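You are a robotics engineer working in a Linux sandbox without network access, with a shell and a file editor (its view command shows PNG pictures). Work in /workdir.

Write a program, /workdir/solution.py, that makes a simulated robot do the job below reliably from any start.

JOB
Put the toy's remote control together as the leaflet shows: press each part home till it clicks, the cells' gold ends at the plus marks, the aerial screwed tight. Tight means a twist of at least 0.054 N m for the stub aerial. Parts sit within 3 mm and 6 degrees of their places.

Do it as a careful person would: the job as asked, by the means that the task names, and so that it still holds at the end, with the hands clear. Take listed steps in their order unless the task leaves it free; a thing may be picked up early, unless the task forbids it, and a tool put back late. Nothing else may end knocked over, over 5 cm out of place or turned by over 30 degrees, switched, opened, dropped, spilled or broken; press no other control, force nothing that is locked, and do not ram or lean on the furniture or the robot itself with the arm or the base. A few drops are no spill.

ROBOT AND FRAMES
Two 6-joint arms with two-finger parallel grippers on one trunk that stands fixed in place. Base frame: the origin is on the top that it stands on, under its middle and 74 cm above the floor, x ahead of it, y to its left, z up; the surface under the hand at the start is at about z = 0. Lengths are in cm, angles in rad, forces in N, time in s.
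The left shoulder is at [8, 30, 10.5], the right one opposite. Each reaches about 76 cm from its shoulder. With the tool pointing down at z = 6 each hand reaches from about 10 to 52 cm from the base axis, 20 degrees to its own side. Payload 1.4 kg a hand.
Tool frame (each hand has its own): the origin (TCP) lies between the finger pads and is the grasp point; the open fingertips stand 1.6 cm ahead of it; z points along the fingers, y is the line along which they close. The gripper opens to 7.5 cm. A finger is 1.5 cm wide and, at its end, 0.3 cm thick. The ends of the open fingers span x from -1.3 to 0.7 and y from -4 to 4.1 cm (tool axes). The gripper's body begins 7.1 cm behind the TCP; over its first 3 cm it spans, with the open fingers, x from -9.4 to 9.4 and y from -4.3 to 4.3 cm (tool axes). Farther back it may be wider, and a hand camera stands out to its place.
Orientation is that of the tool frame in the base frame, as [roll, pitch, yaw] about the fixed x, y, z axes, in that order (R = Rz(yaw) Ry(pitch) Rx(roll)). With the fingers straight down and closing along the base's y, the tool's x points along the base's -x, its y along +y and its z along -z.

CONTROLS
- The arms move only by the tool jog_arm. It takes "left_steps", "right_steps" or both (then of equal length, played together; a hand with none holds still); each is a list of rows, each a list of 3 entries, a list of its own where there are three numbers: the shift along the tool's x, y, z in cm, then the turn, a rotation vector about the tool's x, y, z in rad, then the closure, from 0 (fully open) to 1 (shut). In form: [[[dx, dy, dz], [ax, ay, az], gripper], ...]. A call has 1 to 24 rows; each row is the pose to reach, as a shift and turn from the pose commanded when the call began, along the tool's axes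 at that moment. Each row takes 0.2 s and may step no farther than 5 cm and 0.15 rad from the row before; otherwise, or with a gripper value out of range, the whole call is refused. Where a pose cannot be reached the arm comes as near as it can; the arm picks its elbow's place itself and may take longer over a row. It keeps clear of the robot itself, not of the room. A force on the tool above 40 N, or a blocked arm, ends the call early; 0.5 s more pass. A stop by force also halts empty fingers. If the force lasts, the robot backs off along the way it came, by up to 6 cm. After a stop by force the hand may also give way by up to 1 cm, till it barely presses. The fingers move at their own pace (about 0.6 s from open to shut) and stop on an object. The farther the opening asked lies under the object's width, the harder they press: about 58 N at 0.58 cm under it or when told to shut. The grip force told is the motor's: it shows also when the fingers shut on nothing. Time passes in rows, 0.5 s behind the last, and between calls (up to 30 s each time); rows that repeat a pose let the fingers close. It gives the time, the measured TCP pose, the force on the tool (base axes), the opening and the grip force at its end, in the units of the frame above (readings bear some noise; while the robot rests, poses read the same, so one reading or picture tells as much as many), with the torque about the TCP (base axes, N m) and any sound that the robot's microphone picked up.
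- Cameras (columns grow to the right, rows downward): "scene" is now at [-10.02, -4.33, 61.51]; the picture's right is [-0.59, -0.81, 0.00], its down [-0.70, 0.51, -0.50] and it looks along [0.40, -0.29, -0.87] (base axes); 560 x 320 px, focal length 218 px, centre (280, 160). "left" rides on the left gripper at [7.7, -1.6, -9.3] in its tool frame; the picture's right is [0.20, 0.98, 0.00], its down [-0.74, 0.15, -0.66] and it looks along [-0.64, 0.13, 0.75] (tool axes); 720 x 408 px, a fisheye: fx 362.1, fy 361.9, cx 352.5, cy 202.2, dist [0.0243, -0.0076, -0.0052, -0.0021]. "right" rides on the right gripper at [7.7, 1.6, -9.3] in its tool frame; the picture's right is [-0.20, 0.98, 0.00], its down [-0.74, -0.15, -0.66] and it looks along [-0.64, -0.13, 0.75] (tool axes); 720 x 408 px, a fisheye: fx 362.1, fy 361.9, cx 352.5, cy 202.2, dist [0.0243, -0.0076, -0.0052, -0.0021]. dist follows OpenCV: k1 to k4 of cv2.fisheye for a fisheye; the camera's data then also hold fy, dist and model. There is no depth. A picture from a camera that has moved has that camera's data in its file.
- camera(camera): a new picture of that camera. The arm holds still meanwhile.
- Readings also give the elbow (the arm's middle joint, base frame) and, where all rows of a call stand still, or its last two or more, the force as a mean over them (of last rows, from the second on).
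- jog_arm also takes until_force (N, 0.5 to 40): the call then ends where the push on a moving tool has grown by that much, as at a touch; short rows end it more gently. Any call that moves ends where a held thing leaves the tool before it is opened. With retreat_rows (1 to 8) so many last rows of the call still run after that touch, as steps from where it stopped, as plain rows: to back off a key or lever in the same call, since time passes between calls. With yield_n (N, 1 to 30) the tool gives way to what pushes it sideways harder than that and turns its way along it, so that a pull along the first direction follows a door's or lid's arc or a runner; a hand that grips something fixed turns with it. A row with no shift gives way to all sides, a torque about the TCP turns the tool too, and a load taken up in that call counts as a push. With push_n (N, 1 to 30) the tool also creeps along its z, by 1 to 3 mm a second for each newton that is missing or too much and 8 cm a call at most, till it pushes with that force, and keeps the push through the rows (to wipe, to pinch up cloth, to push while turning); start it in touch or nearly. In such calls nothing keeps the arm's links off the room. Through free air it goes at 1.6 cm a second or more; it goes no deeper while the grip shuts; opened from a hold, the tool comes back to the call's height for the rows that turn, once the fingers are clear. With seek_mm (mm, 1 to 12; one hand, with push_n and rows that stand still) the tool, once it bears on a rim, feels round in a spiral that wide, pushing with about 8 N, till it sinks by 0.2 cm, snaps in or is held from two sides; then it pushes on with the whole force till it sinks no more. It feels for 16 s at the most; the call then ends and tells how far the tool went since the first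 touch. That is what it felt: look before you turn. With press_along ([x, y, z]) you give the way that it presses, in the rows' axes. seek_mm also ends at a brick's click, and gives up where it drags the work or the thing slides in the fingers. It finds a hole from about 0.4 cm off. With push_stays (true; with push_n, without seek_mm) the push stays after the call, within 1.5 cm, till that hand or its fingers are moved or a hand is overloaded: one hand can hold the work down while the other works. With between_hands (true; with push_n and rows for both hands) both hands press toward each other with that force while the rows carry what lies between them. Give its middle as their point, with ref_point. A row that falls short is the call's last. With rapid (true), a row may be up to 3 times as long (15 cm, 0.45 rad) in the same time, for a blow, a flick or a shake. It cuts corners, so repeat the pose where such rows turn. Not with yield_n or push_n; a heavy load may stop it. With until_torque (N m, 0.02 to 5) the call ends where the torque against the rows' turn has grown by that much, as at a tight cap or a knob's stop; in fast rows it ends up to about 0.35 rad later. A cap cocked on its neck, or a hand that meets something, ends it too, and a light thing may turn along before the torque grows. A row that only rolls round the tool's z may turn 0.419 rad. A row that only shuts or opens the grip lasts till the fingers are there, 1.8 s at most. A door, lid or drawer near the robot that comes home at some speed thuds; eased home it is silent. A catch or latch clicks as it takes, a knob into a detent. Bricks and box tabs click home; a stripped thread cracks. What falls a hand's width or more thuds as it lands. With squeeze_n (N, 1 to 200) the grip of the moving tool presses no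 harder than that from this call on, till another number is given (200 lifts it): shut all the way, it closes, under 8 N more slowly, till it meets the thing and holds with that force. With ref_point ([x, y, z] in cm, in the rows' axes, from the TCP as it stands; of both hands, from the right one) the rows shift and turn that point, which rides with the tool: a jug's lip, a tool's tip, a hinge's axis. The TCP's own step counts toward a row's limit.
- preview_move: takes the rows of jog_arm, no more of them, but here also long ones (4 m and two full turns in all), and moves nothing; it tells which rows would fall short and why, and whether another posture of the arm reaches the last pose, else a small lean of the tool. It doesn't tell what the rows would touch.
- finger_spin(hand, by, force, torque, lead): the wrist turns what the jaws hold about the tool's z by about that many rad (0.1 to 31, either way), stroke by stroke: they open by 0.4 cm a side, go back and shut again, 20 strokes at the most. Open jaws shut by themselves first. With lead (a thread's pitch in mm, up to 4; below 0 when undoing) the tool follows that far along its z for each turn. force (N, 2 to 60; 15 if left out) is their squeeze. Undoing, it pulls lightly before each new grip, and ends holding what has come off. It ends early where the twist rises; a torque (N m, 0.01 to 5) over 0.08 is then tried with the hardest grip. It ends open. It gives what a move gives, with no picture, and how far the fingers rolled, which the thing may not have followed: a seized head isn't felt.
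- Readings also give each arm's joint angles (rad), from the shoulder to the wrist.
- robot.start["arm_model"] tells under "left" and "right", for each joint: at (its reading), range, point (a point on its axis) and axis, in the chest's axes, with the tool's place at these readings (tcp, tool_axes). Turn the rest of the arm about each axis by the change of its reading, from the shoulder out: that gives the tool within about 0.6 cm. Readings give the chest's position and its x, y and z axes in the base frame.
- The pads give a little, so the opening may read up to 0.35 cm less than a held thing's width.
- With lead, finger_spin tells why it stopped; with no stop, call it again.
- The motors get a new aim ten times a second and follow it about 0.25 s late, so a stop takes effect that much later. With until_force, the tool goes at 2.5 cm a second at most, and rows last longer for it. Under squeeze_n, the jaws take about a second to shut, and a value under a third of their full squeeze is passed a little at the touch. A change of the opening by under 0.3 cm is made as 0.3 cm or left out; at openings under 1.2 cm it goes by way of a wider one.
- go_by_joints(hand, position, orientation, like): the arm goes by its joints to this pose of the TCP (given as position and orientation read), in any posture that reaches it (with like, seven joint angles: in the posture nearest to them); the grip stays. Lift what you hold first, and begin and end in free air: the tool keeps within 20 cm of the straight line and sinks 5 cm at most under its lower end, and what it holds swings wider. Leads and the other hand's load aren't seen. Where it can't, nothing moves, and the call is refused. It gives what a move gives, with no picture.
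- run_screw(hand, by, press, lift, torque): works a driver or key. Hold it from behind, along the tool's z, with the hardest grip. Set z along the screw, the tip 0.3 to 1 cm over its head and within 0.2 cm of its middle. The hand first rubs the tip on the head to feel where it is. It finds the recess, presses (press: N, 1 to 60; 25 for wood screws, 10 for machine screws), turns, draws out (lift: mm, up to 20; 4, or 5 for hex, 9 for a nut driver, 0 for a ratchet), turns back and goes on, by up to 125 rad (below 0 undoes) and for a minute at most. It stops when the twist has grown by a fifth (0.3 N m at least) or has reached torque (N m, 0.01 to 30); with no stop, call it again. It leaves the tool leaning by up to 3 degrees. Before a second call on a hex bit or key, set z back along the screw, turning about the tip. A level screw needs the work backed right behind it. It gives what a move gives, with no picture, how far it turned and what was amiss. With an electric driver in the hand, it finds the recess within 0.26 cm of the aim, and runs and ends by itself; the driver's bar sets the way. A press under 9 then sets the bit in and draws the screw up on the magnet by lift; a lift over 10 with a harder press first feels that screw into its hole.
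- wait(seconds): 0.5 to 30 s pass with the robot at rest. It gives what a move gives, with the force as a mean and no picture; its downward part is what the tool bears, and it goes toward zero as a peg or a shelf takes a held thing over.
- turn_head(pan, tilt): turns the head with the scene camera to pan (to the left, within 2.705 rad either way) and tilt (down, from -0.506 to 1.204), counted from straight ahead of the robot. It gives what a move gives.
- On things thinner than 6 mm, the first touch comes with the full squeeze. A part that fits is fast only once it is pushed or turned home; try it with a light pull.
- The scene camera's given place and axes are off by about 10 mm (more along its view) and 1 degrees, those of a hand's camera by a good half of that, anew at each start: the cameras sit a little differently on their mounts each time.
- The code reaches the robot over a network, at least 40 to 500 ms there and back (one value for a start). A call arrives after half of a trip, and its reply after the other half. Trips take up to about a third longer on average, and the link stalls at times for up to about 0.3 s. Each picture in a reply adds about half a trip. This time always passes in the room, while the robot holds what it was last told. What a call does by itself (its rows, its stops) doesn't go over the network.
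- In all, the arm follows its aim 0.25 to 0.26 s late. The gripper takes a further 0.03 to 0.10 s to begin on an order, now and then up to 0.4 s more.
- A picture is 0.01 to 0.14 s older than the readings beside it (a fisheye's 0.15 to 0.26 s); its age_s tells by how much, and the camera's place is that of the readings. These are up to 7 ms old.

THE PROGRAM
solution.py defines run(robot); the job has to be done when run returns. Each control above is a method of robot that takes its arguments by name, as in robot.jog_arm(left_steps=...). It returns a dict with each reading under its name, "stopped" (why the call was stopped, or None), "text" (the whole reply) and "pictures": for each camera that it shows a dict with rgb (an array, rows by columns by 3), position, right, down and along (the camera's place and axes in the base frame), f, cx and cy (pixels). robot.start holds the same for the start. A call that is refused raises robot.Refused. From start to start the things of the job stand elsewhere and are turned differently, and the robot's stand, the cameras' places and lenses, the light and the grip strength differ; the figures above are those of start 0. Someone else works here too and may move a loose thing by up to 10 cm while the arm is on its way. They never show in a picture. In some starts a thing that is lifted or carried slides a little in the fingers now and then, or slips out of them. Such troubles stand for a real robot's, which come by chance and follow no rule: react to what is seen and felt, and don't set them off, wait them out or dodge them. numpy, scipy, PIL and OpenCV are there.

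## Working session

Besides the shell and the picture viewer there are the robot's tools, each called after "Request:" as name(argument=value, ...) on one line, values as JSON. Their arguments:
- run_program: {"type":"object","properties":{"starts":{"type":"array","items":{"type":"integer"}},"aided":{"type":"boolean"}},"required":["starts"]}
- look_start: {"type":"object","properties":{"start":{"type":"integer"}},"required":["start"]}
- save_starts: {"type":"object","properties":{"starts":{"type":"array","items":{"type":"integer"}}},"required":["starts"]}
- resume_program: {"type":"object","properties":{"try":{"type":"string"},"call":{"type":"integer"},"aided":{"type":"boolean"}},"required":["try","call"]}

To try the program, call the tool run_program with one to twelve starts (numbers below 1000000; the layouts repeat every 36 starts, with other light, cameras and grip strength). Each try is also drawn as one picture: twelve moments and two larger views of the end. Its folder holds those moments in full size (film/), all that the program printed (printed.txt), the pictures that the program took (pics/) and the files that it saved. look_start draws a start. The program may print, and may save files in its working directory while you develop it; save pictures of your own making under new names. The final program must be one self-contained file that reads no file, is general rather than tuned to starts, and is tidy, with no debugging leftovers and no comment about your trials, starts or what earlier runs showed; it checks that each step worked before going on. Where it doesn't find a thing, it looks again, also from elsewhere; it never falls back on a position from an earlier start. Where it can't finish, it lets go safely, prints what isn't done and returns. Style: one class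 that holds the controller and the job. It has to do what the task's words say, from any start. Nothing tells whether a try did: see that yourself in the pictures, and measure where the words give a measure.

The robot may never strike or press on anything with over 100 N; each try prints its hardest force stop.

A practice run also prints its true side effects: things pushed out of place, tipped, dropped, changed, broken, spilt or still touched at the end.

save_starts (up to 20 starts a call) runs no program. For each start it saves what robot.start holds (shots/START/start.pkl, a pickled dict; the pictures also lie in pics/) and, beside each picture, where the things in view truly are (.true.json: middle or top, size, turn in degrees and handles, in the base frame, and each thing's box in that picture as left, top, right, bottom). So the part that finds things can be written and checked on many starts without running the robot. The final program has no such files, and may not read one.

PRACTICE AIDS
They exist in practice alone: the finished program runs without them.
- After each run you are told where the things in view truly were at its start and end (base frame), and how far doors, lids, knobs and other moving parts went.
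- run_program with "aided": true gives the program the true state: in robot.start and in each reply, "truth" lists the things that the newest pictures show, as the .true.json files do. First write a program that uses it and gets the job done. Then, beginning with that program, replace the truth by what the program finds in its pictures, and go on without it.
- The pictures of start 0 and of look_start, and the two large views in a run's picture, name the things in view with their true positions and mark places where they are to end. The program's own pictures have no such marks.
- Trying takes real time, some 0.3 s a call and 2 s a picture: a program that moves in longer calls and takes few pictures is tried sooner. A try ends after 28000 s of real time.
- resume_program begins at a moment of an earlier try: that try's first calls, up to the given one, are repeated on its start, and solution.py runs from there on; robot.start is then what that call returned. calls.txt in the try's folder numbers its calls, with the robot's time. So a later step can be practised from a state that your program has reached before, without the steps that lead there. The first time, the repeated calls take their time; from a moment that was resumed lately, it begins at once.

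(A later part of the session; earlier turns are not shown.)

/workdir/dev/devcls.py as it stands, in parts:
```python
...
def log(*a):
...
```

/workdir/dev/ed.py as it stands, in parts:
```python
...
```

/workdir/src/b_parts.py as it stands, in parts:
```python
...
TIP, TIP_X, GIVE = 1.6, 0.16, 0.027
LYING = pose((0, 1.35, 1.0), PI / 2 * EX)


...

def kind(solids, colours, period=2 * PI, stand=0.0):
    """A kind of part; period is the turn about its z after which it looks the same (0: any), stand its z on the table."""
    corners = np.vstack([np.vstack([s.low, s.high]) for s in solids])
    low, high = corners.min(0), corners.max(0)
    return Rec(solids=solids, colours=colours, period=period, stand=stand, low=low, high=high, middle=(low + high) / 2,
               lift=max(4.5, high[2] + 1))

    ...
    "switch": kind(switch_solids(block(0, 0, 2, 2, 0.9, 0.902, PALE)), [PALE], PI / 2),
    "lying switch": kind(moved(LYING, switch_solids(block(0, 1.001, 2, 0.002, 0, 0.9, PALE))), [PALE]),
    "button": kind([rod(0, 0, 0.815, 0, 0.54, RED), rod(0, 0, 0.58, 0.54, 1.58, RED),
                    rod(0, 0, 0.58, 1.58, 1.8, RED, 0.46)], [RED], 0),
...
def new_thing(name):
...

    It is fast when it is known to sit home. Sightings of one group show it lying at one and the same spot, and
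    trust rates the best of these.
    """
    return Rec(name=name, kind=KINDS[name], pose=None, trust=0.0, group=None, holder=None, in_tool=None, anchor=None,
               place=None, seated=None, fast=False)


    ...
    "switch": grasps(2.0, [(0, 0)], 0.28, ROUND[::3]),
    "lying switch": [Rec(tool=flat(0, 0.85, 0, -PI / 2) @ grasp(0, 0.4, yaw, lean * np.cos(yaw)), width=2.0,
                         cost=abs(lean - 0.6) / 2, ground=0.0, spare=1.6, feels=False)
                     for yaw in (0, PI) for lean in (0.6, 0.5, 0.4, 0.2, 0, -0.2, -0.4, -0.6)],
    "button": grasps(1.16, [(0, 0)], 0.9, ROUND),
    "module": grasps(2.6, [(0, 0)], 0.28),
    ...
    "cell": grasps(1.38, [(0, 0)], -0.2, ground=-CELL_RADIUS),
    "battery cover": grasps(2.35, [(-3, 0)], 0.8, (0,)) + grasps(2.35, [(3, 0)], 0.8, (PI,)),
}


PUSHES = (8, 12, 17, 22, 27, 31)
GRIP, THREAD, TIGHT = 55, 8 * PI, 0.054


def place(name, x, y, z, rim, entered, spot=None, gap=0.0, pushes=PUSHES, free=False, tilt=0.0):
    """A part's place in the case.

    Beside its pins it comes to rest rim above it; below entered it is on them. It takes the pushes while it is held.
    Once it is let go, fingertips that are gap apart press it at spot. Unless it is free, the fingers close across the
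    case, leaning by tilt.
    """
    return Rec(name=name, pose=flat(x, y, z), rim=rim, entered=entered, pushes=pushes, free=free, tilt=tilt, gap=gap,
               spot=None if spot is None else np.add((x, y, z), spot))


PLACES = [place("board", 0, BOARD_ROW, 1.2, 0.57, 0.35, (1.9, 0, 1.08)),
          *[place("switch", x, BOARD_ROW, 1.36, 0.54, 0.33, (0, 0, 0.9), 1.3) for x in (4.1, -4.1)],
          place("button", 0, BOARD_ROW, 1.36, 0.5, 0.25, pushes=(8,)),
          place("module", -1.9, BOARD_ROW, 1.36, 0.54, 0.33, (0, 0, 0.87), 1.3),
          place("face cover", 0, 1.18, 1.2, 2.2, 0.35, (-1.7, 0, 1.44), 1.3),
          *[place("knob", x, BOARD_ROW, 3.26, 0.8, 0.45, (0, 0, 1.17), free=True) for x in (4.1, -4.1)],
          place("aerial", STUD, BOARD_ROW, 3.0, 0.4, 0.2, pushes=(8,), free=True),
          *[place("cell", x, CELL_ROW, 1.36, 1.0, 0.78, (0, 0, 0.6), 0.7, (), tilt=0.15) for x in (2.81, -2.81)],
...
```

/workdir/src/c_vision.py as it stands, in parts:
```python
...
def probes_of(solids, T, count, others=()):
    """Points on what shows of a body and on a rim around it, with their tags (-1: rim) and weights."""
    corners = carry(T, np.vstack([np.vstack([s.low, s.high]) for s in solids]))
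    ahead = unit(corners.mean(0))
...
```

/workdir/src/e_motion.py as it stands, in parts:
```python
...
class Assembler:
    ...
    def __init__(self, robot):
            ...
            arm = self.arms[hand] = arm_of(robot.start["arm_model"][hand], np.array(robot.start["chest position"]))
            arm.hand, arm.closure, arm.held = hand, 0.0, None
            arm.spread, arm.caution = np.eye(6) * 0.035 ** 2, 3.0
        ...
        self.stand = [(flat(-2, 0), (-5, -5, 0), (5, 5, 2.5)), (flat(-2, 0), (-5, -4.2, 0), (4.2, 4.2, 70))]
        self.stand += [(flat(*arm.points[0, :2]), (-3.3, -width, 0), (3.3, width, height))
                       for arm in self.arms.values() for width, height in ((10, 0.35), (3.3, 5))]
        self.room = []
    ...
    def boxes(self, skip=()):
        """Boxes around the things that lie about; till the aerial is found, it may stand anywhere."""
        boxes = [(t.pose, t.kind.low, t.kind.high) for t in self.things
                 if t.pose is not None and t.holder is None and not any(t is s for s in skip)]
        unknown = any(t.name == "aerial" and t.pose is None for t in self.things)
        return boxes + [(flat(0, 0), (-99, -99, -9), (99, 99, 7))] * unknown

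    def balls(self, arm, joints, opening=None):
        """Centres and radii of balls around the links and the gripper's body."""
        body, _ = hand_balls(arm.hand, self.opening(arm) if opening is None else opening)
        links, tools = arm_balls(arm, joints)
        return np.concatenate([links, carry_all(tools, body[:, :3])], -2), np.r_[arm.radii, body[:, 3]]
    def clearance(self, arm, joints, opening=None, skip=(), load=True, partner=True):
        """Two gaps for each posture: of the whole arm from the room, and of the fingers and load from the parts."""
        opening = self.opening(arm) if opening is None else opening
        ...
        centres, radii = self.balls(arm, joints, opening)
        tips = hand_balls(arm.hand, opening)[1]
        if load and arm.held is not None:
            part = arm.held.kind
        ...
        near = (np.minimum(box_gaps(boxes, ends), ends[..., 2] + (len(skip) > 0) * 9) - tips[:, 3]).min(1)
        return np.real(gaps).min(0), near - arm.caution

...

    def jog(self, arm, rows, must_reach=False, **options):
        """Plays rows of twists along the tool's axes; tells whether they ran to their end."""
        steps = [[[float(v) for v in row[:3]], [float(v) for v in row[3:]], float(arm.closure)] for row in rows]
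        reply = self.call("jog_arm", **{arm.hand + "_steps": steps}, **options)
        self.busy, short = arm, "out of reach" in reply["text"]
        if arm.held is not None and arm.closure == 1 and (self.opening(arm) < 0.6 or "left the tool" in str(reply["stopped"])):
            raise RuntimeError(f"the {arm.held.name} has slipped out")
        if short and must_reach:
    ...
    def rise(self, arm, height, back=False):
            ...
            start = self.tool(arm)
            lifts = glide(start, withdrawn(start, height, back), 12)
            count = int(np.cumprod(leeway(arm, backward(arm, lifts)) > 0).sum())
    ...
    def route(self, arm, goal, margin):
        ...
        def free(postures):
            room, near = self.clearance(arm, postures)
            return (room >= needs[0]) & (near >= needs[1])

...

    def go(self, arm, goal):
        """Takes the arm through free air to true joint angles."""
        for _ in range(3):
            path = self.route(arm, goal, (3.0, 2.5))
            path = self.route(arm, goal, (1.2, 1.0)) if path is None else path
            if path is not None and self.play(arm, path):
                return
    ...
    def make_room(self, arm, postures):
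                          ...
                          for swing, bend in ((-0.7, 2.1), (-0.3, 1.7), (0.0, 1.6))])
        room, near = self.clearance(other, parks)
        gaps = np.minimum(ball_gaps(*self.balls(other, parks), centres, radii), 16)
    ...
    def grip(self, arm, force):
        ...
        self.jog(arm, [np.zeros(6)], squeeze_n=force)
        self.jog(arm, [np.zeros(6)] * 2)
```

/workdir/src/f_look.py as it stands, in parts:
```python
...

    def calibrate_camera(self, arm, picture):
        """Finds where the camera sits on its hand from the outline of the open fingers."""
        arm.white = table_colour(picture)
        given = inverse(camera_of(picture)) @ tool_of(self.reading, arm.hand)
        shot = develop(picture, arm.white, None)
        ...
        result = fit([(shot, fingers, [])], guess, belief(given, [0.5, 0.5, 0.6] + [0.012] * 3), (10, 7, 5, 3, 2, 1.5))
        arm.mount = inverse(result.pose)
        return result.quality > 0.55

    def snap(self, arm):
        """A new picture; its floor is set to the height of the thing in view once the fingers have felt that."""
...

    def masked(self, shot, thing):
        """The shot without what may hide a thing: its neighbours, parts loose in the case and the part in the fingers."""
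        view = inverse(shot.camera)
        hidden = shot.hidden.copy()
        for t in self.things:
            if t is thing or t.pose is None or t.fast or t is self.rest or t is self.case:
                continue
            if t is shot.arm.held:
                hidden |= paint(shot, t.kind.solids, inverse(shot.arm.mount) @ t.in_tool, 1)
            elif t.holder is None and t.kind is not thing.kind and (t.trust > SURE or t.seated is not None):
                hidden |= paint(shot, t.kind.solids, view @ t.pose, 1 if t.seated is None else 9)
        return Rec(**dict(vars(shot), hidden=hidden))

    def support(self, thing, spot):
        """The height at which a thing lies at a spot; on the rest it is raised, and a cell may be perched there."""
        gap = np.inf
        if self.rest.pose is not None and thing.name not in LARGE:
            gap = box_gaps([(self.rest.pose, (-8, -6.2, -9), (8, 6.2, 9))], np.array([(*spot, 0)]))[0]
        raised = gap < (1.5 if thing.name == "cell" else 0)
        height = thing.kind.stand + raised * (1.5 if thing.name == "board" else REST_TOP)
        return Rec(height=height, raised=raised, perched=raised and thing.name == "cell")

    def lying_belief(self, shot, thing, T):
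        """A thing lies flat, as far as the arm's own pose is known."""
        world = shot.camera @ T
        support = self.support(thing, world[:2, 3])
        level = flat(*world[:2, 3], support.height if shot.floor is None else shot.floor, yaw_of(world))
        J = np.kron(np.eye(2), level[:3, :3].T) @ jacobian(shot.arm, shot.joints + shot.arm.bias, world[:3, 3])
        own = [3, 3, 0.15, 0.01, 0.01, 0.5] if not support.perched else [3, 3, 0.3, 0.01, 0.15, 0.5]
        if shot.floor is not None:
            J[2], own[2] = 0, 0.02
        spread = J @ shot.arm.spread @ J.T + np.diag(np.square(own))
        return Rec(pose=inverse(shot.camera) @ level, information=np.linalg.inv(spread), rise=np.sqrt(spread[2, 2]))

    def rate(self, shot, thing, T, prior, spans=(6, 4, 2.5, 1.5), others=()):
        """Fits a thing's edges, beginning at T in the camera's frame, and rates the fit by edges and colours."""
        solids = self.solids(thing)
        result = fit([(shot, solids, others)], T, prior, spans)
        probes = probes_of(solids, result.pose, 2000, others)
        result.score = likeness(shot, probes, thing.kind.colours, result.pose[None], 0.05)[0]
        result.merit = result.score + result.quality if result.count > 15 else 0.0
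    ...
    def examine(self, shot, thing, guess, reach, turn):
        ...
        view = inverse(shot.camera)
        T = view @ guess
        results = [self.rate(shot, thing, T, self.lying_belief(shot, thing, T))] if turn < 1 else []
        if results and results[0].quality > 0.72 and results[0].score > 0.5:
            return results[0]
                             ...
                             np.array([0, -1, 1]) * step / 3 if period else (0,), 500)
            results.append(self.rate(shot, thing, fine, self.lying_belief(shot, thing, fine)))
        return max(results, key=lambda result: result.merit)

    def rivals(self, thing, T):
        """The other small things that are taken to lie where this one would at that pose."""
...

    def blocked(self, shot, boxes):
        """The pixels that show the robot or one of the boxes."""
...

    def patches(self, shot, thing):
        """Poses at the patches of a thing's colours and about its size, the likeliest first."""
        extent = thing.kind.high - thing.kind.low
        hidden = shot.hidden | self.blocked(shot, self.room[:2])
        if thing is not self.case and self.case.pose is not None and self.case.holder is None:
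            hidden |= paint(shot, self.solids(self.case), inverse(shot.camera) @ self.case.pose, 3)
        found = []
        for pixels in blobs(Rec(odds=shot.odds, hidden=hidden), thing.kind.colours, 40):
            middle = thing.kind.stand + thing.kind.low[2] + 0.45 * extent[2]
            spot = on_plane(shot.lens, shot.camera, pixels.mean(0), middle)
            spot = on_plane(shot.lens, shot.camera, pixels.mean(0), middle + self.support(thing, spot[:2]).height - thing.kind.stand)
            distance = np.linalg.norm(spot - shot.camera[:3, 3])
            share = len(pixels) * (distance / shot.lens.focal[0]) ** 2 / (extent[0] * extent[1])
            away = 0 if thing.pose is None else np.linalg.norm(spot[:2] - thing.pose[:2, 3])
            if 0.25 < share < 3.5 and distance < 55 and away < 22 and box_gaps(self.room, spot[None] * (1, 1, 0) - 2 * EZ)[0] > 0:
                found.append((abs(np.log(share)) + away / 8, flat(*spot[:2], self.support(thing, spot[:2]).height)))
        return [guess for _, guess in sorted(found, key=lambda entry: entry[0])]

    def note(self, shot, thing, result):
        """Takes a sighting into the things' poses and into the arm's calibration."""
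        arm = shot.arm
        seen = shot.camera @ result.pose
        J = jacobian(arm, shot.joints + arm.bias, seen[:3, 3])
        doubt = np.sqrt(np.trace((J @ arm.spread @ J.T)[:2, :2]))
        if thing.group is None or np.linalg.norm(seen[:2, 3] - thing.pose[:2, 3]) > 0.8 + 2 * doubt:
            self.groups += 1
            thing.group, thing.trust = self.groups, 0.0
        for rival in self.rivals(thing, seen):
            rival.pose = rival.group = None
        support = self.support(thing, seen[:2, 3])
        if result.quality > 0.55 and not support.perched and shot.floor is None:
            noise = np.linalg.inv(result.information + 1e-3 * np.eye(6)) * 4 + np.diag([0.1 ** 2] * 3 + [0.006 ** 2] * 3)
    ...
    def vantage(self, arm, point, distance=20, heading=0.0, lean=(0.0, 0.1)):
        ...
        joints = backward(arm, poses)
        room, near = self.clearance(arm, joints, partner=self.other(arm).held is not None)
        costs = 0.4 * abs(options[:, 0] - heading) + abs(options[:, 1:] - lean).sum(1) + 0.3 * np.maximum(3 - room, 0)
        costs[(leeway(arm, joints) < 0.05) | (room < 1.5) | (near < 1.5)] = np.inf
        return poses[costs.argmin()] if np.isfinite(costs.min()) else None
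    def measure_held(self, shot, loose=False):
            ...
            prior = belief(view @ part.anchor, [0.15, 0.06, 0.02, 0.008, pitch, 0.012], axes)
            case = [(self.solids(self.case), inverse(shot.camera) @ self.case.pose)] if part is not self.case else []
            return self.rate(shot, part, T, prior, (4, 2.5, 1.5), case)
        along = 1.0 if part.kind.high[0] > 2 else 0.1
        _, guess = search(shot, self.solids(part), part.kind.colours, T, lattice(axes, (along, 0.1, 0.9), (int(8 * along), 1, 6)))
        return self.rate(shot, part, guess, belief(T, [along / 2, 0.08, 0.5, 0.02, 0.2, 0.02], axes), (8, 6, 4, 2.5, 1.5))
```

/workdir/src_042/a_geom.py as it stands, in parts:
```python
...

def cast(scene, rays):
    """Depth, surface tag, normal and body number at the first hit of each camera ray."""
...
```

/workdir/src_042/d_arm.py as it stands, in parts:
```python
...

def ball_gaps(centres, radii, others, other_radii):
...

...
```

```bash
cd /workdir; cp -r src src_045; cat > /tmp/e.py <<'E'
exec(open('dev/ed.py').read())
# ---- parts
sub('b','LYING = pose((0, 1.35, 1.0), PI / 2 * EX)\n','')
sub('b','''def kind(solids, colours, period=2 * PI, stand=0.0):
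    """A kind of part; period is the turn about its z after which it looks the same (0: any), stand its z on the table."""
    corners = np.vstack([np.vstack([s.low, s.high]) for s in solids])
    low, high = corners.min(0), corners.max(0)
''','''def kind(solids, colours, period=2 * PI, stand=0.0):
    """A kind of part; period is the turn about its z after which it looks the same (0: any), stand its z on the table."""
    low, high = bounds(solids)
''')
sub('a','''def cast(scene, rays):''','''def corners_of(solids):
    return np.vstack([ring for s in solids for ring in (s.low, s.high)])


def bounds(solids):
    return corners_of(solids).min(0), corners_of(solids).max(0)


def cast(scene, rays):''')
sub('c','corners = carry(T, np.vstack([np.vstack([s.low, s.high]) for s in solids]))','corners = carry(T, corners_of(solids))')
sub('b','''    "lying switch": kind(moved(LYING, switch_solids(block(0, 1.001, 2, 0.002, 0, 0.9, PALE))), [PALE]),
''','')
sub('b','''    It is fast when it is known to sit home. Sightings of one group show it lying at one and the same spot, and
    trust rates the best of these.
    """
    return Rec(name=name, kind=KINDS[name], pose=None, trust=0.0, group=None, holder=None, in_tool=None, anchor=None,
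               place=None, seated=None, fast=False)
''','''    It is fast when it is known to sit home, and stuck when a light pull did not free it. One that has tumbled may lie
    in any way, and one that is astray lies on top of something else. Sightings of one group show it at one and the
    same spot, and trust rates the best of these.
    """
    return Rec(name=name, kind=KINDS[name], pose=None, trust=0.0, group=None, holder=None, in_tool=None, anchor=None,
               place=None, seated=None, fast=False, stuck=False, tumbled=False, astray=False, pushes=0)


def upright(name):
    return name.replace("lying ", "")


def reshape(thing, name, astray=False):
    thing.name, thing.kind, thing.astray = name, KINDS[name], astray
''')
sub('b','''    "lying switch": [Rec(tool=flat(0, 0.85, 0, -PI / 2) @ grasp(0, 0.4, yaw, lean * np.cos(yaw)), width=2.0,
                         cost=abs(lean - 0.6) / 2, ground=0.0, spare=1.6, feels=False)
                     for yaw in (0, PI) for lean in (0.6, 0.5, 0.4, 0.2, 0, -0.2, -0.4, -0.6)],
''','')
sub('b','''+ grasps(2.35, [(3, 0)], 0.8, (PI,)),
}

''','''+ grasps(2.35, [(3, 0)], 0.8, (PI,)),
}


def add_lying(name, roll, spot, width, tip, foot, leans, solids=None):
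    """Adds the kind and the holds of a part that has rolled over about its x and lies on its side.

    It is held at the height spot of its own, with the fingertips that high over the table. Set down on the edge of its
    foot at one of the leans, it falls upright.
    """
    solids, rolled = solids or KINDS[name].solids, pose(turn=roll * EX)
    low, high = bounds(moved(rolled, solids))
    lying = shifted(rolled, (0, -(low[1] + high[1]) / 2, -low[2]))
    form = KINDS["lying " + name] = kind(moved(lying, solids), KINDS[name].colours)
    form.tipped = [pose(-foot * EY, lean * EX) @ pose(foot * EY) @ inverse(lying) for lean in leans]
    across = flat(0, carry(lying, spot * EZ)[1], 0, -PI / 2)
    GRASPS["lying " + name] = [Rec(tool=across @ grasp(0, tip, yaw, lean * np.cos(yaw)), width=width, ground=0.0,
                                   cost=abs(lean - 0.6) / 2 + 9 * (lean > 0.6) * (lean - 0.6), spare=1.6, feels=tip < 0.4)
                               for yaw in (0, PI) for lean in (0.7, 0.6, 0.5, 0.4, 0.2, 0, -0.2, -0.4, -0.6)]


add_lying("switch", PI / 2, 0.5, 2.0, 0.4, 1.0, (0.37, 0.55), switch_solids(block(0, 1.001, 2, 0.002, 0, 0.9, PALE)))
add_lying("knob", PI / 2, 0.55, 1.5, 0.25, 0.75, (0.37, 0.55))
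add_lying("button", PI / 2 + 0.22, 1.2, 1.16, 0.15, 0.815, (0.37, 0.55))
add_lying("aerial", PI / 2 + 0.06, 4.6, 0.53, 0.05, 0.666, (0.04,))
''')
sub('b','''    Once it is let go, fingertips that are gap apart press it at spot. Unless it is free, the fingers close across the
    case, leaning by tilt.''','''    Once it is let go, fingertips that are gap apart press it at spot; a part with no such spot does not click. Unless
    it is free, the fingers close across the case, leaning by tilt.''')
sub('d','''def ball_gaps(''','''def column(T, low, high):
    """A box drawn out upward and downward, for gaps as seen from above."""
    return flat(*T[:2, 3], 0, yaw_of(T)), (*low[:2], -99), (*high[:2], 99)


def ball_gaps(''')
sub('d','''def paced(poses''','''def within_reach(arm, tool):
    """The tool leant outward about its fingertips, as little as the wrist needs."""
    tips = pose(carry(tool, TIP * EZ))
    axis = unit(np.cross(tips[:3, 3] - arm.points[0], EZ))
    tools = np.array([tips @ pose(turn=lean * axis) @ inverse(tips) @ tool for lean in np.arange(0, 0.45, 0.05)])
    return tools[np.argmax(leeway(arm, backward(arm, tools)) > 0.02)]


def paced(poses''')
# ---- motion
sub('e','''            arm.hand, arm.closure, arm.held = hand, 0.0, None''','''            arm.hand, arm.closure, arm.held, arm.span = hand, 0.0, None, 0.0''')
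sub('e','''        self.stand += [(flat(*arm.points[0, :2]), (-3.3, -width, 0), (3.3, width, height))
''','''        self.fences = [(flat(*arm.points[0, :2]), (-3.3, -10, 0), (3.3, 10, 6.4)) for arm in self.arms.values()]
        self.fences += [(T, np.add(low, 0.8), np.subtract(high, 0.8)) for T, low, high in self.stand]
        self.stand += [(flat(*arm.points[0, :2]), (-3.3, -width, 0), (3.3, width, height))
''')
sub('e','''        """Boxes around the things that lie about; till the aerial is found, it may stand anywhere."""
        boxes = [(t.pose, t.kind.low, t.kind.high) for t in self.things
                 if t.pose is not None and t.holder is None and not any(t is s for s in skip)]
        unknown''','''        """Boxes around the things that lie about; till the aerial is found, it may stand anywhere.

        While a part is astray, each solid of the remote has a box of its own.
        """
        boxes, fine = [], any(t.astray for t in self.things)
        for t in self.things:
            if t.pose is not None and t.holder is None and not any(t is s for s in skip):
                apart = fine and (t is self.case or t.seated is not None)
                boxes += [(t.pose, *bounds([s])) for s in t.kind.solids] if apart else [(t.pose, t.kind.low, t.kind.high)]
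        unknown''')
sub('e','''        """Two gaps for each posture: of the whole arm from the room, and of the fingers and load from the parts."""''',
'''        """Three gaps for each posture: of the whole arm from the room, of the fingers and load from the parts, and of
        the hand from the fences that the robot keeps around itself, which go by the joints' readings."""''')
sub('e','''        tips = hand_balls(arm.hand, opening)[1]
        if load''','''        body, tips = hand_balls(arm.hand, opening)
        gripper = np.vstack([body[4:], tips[::3]])
        fenced = (box_gaps(self.fences, carry_all(forward(arm, joints - arm.bias), gripper[:, :3])) - gripper[:, 3]).min(1)
        if load''')
sub('e','''        return np.real(gaps).min(0), near - arm.caution''','''        return np.real(gaps).min(0), near - arm.caution, np.minimum(fenced, gaps[2])''')
sub('e','''    def jog(self, arm, rows, must_reach=False, **options):
        """Plays rows of twists along the tool's axes; tells whether they ran to their end."""
        steps = [[[float(v) for v in row[:3]], [float(v) for v in row[3:]], float(arm.closure)] for row in rows]
        reply = self.call("jog_arm", **{arm.hand + "_steps": steps}, **options)
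        self.busy, short = arm, "out of reach" in reply["text"]
        if arm.held is not None and arm.closure == 1 and (self.opening(arm) < 0.6 or "left the tool" in str(reply["stopped"])):
''','''    def steps(self, arm, rows):
        return {arm.hand + "_steps": [[row[:3].tolist(), row[3:].tolist(), arm.closure] for row in rows]}

    def empty(self, arm):
        return self.opening(arm) < arm.span / 2

    def jog(self, arm, rows, must_reach=False, **options):
        """Plays rows of twists along the tool's axes; tells whether they ran to their end."""
        reply = self.call("jog_arm", **self.steps(arm, rows), **options)
        self.busy, short = arm, "out of reach" in reply["text"]
        if arm.held is not None and arm.closure == 1 and (self.empty(arm) or "left the tool" in str(reply["stopped"])):
''')
sub('e','''            lifts = glide(start, withdrawn(start, height, back), 12)''','''            lifts = glide(start, within_reach(arm, withdrawn(start, height, back)), 12)''')
sub('e','''            room, near = self.clearance(arm, postures)
            return (room >= needs[0]) & (near >= needs[1])''','''            return np.all([gaps >= need for gaps, need in zip(self.clearance(arm, postures), needs)], 0)''')
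sub('e','''    def go(self, arm, goal):
        """Takes the arm through free air to true joint angles."""
        for _ in range(3):
            path = self.route(arm, goal, (3.0, 2.5))
            path = self.route(arm, goal, (1.2, 1.0)) if path is None else path
''','''    def way(self, arm, goal):
        path = self.route(arm, goal, (3.0, 2.5, 3.2))
        return self.route(arm, goal, (1.2, 1.0, 1.5)) if path is None else path

    def go(self, arm, goal):
        """Takes the arm through free air to true joint angles."""
        for _ in range(3):
            path = self.way(arm, goal)
''')
sub('e','''        room, near = self.clearance(other, parks)''','''        room, near, _ = self.clearance(other, parks)''')
sub('e','''        self.jog(arm, [np.zeros(6)] * 2)
''','''        self.jog(arm, [np.zeros(6)] * 2)
        arm.span = self.opening(arm)
''')
sub('e','''    def calibrate_camera(self, arm, picture):
        """Finds where the camera sits on its hand from the outline of the open fingers."""
        arm.white = table_colour(picture)
        given = inverse(camera_of(picture)) @ tool_of(self.reading, arm.hand)''','''    def calibrate_camera(self, arm):
        """Finds where the camera sits on its hand from the outline of the open fingers."""
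        picture = self.call("camera", camera=arm.hand)["pictures"][arm.hand]
        arm.white = table_colour(picture)
        given = inverse(camera_of(picture)) @ tool_of(self.reading, arm.hand)''')
sub('e','''        arm.mount = inverse(result.pose)
        return result.quality > 0.55
''','''        arm.mount = inverse(result.pose)
        if result.quality < 0.55 and len(self.shunned) < 4:
            raise RuntimeError(f"the {arm.hand} fingers can't be made out")
''')
# ---- looking
s=open('src/f_look.py').read()
a=s.index('    def masked('); b=s.index('    def rate(')
s=s[:a]+'''    def masked(self, shot, thing):
        """The shot without what may hide a thing: its neighbours, parts loose in the case and the part in the fingers."""
        view = inverse(shot.camera)
        hidden = shot.hidden.copy()
        for t in self.things:
            if t is thing or t.pose is None or t.fast or t is self.rest or t is self.case:
                continue
            vague = t.seated is not None or t.tumbled and thing is self.case
            if t is shot.arm.held:
                hidden |= paint(shot, t.kind.solids, inverse(shot.arm.mount) @ t.in_tool, 1)
            elif t.holder is None and t.kind is not thing.kind and (t.trust > SURE or vague):
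                hidden |= paint(shot, t.kind.solids, view @ t.pose, 9 if vague else 1)
        return Rec(**dict(vars(shot), hidden=hidden))

    def beyond(self, thing, spot):
        """How far a spot lies outside a thing, as seen from above."""
        if thing.pose is None or thing.holder is not None:
            return np.inf
        return box_gaps([column(thing.pose, thing.kind.low, thing.kind.high)], np.array([(*spot[:2], 0)]))[0]

    def support(self, thing, spot):
        """The height at which a thing lies at a spot. It is not firm when astray, nor is a cell at the rest's edge."""
        gap = np.inf if thing.name in LARGE else self.beyond(self.rest, spot)
        perched = thing.name == "cell" and -0.8 < gap < 2.9
        raised = 0.45 if perched else (gap < 0) * (1.5 if thing.name == "board" else REST_TOP)
        if thing.astray and self.beyond(self.case, spot) < 1.5:
            raised = 1.5
        return Rec(height=thing.kind.stand + raised, raised=raised > 0, firm=not (perched or thing.astray))

    def lying_belief(self, shot, thing, T):
        """A thing that lies firm lies flat, as far as the arm's own pose is known."""
        world = shot.camera @ T
        support = self.support(thing, world[:2, 3])
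        height = world[2, 3] if thing.astray else support.height if shot.floor is None else shot.floor
        level = flat(*world[:2, 3], height, yaw_of(world))
        J = np.kron(np.eye(2), level[:3, :3].T) @ jacobian(shot.arm, shot.joints + shot.arm.bias, world[:3, 3])
        own = [3, 3, 0.15, 0.01, 0.01, 0.5] if support.firm else [3, 3, 0.15, 0.01, 0.15, 0.5]
        if thing.astray:
            own[2:5] = 0.8, 0.2, 0.2
        if shot.floor is not None:
            J[2], own[2] = 0, 0.02
        spread = J @ shot.arm.spread @ J.T + np.diag(np.square(own))
        return Rec(pose=inverse(shot.camera) @ level, information=np.linalg.inv(spread), rise=np.sqrt(spread[2, 2]))

    def remote_in(self, shot):
        return [(self.solids(self.case), inverse(shot.camera) @ self.case.pose)]

'''+s[b:]
a=s.index('    def rivals('); b=s.index('    def blocked(')
s=s[:a]+'''    def rivals(self, shot, thing, T):
        """The other small things that are taken to lie where this one would, at that pose in the camera's frame."""
        middle, twins = carry(shot.camera @ T, thing.kind.middle), max(1.4, np.linalg.norm(T[:3, 3]) / 12)
        others = [t for t in self.things[len(LARGE):] if t is not thing and t.pose is not None and t.holder is None]
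        gaps = [np.linalg.norm((carry(t.pose, t.kind.middle) - middle)[:2]) for t in others]
        return [t for t, gap in zip(others, gaps) if thing.name not in LARGE and (
            gap < twins if upright(t.name) == upright(thing.name) else gap < 1.4 and t.seated is None)]

    def candidates(self, shot, thing, reach, turn, anywhere):
        """The good fits of a thing near where it was last seen, else anywhere in the picture."""
        def good(result):
            clear = result.quality > 0.45 and result.score > 0.25 and result.merit > 0.9
            taken = any(upright(t.name) == upright(thing.name) or t.trust > result.trust
                        for t in self.rivals(shot, thing, result.pose))
            return (clear or result.quality > 0.62 and result.count > 200) and not taken

        view, results = self.masked(shot, thing), []
        if thing.tumbled and thing.pose is not None:
            height = max(self.support(thing, thing.pose[:2, 3]).height, thing.astray * thing.pose[2, 3])
            guess = flat(*thing.pose[:2, 3], height, yaw_of(thing.pose))
            results = [self.examine(view, thing, guess, *scope) for scope in ((1.0, 0.2), (reach, PI))]
        elif thing.pose is not None:
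            results = [self.examine(view, thing, thing.pose, reach, turn if thing.trust else PI)]
        results = [result for result in results if good(result)]
        if anywhere and not any(result.merit > 1.2 for result in results):
            reach = 0.6 + (thing.kind.high - thing.kind.low).max() / 4
            others = [self.examine(view, thing, guess, reach, PI) for guess in self.patches(view, thing)[:4]]
            least = max([result.merit + 0.15 for result in results], default=1.05)
            results += [result for result in others if good(result) and result.merit > least and result.quality > 0.5]
        return results

    def locate(self, shot, thing, reach=1.5, turn=0.2, anywhere=False):
        """Finds a thing in a picture and notes its pose; for one that has tumbled, each way of lying is tried."""
        known = thing.name, thing.astray
        names = [name for name in KINDS if upright(name) == upright(thing.name)]
        if (thing.tumbled or thing.astray) and self.case.pose is not None:
            self.locate(shot, self.case)
        found = []
        for name, astray in [(name, astray) for name in names for astray in (False, True)] if thing.tumbled else [known]:
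            reshape(thing, name, astray)
            for result in self.candidates(shot, thing, reach, turn, anywhere):
                inside = thing.tumbled and self.beyond(self.case, (shot.camera @ result.pose)[:2, 3]) < 0
                found.append((result.merit - 0.2 * (astray != inside) - 0.05 * (name != known[0]), (name, astray), result))
        _, form, best = max(found, key=lambda entry: entry[0], default=(0, known, None))
        reshape(thing, *form)
        if best is not None:
            self.note(shot, thing, best)
        return best

'''+s[b:]
a=s.index('    def patches('); b=s.index('    def note(')
s=s[:a]+'''    def patches(self, shot, thing):
        """Poses at the patches of a thing's colours and about its size, the likeliest first.

        The outlines of the robot and the leaflet are known only roughly, so patches are taken with and without them.
        """
        extent = thing.kind.high - thing.kind.low
        blocked = self.blocked(shot, self.room[:2])
        core = distance_transform_edt(blocked) > 22
        hidden = shot.hidden
        if thing is not self.case and not thing.astray and self.beyond(self.case, EZ) < np.inf:
            hidden = hidden | paint(shot, *self.remote_in(shot)[0], 3)
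        found = []
        for mask, doubt in ((hidden | blocked, 0), (hidden, 0.4)):
            for pixels in blobs(Rec(odds=shot.odds, hidden=mask), thing.kind.colours, 40):
                middle = thing.kind.low[2] + 0.45 * extent[2]
                spot = on_plane(shot.lens, shot.camera, pixels.mean(0), middle + thing.kind.stand)
                spot = on_plane(shot.lens, shot.camera, pixels.mean(0), middle + self.support(thing, spot).height)
                distance = np.linalg.norm(spot - shot.camera[:3, 3])
                share = len(pixels) * (distance / shot.lens.focal[0]) ** 2 / (extent[0] * extent[1])
                away = 0 if thing.pose is None else np.linalg.norm(spot[:2] - thing.pose[:2, 3])
                free = box_gaps(self.room, np.array([(*spot[:2], -5)]))[0] > -2 and core[tuple(pixels.T[::-1])].mean() < 0.5
                fresh = all(np.linalg.norm(guess[:2, 3] - spot[:2]) > 0.7 for _, guess in found)
                if 0.25 < share < 3.5 and distance < 55 and away < 22 and free and fresh:
                    found.append((abs(np.log(share)) + away / 8 + doubt, flat(*spot[:2], self.support(thing, spot).height)))
        return [guess for _, guess in sorted(found, key=lambda entry: entry[0])]

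'''+s[b:]
open('src/f_look.py','w').write(s)
sub('f','''        T = view @ guess
        results = [self.rate(shot, thing, T, self.lying_belief(shot, thing, T))] if turn < 1 else []''','''        T = view @ guess
        others = self.remote_in(shot) if thing.astray and self.case.pose is not None else []
        results = [self.rate(shot, thing, T, self.lying_belief(shot, thing, T), others=others)] if turn < 1 else []''')
sub('f','''self.rate(shot, thing, fine, self.lying_belief(shot, thing, fine)))''','''self.rate(shot, thing, fine, self.lying_belief(shot, thing, fine), others=others))''')
sub('f','''        for rival in self.rivals(thing, seen):''','''        for rival in self.rivals(shot, thing, result.pose):''')
sub('f','''result.quality > 0.55 and not support.perched and shot.floor is None''','''result.quality > 0.55 and support.firm and not thing.tumbled and shot.floor is None''')
sub('f','''        room, near = self.clearance(arm, joints, partner=self.other(arm).held is not None)''','''        room, near, fenced = self.clearance(arm, joints, partner=self.other(arm).held is not None)''')
sub('f','''(room < 1.5) | (near < 1.5)] = np.inf''','''(room < 1.5) | (near < 1.5) | (fenced < 2.5)] = np.inf''')
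sub('f','''            case = [(self.solids(self.case), inverse(shot.camera) @ self.case.pose)] if part is not self.case else []
            return self.rate(shot, part, T, prior, (4, 2.5, 1.5), case)
        along = 1.0 if part.kind.high[0] > 2 else 0.1
        _, guess = search(shot, self.solids(part), part.kind.colours, T, lattice(axes, (along, 0.1, 0.9), (int(8 * along), 1, 6)))
        return self.rate(shot, part, guess, belief(T, [along / 2, 0.08, 0.5, 0.02, 0.2, 0.02], axes), (8, 6, 4, 2.5, 1.5))
''','''            return self.rate(shot, part, T, prior, (4, 2.5, 1.5), self.remote_in(shot))
        if part.kind.high[0] > 2:
            shifts, sigmas = lattice(axes, (1.0, 0.1, 0.9), (8, 1, 6)), [0.5, 0.08, 0.5, 0.02, 0.2, 0.02]
        else:
            shifts, sigmas = lattice(axes, (0, 0.1, 0.8), (0, 1, 8)), [0.15, 0.08, 0.25, 0.02, 0.06, 0.02]
        _, guess = search(shot, part.kind.solids, part.kind.colours, T, shifts)
        return self.rate(shot, part, guess, belief(T, sigmas, axes), (8, 6, 4, 2.5, 1.5))
''')
E
python /tmp/e.py && echo ok
```

```text
Traceback (most recent call last):
  File "/tmp/e.py", line 164, in <module>
    sub('e','''    def calibrate_camera(self, arm, picture):
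    ~~~^^^^^^^^^^^^^^^^^^^^^^^^^^^^^^^^^^^^^^^^^^^^^^^^^^^^^
  File "<string>", line 4, in sub
AssertionError: ('/workdir/src/e_motion.py', 0, '    def calibrate_camera(self, arm, picture):\n        """Finds where the camera sits on its hand from the outline of the open fingers."""\n        arm.white = table_colour(picture)\n        given = inverse(camera_of(picture)) @ tool_of(self.reading, arm.hand)')
```

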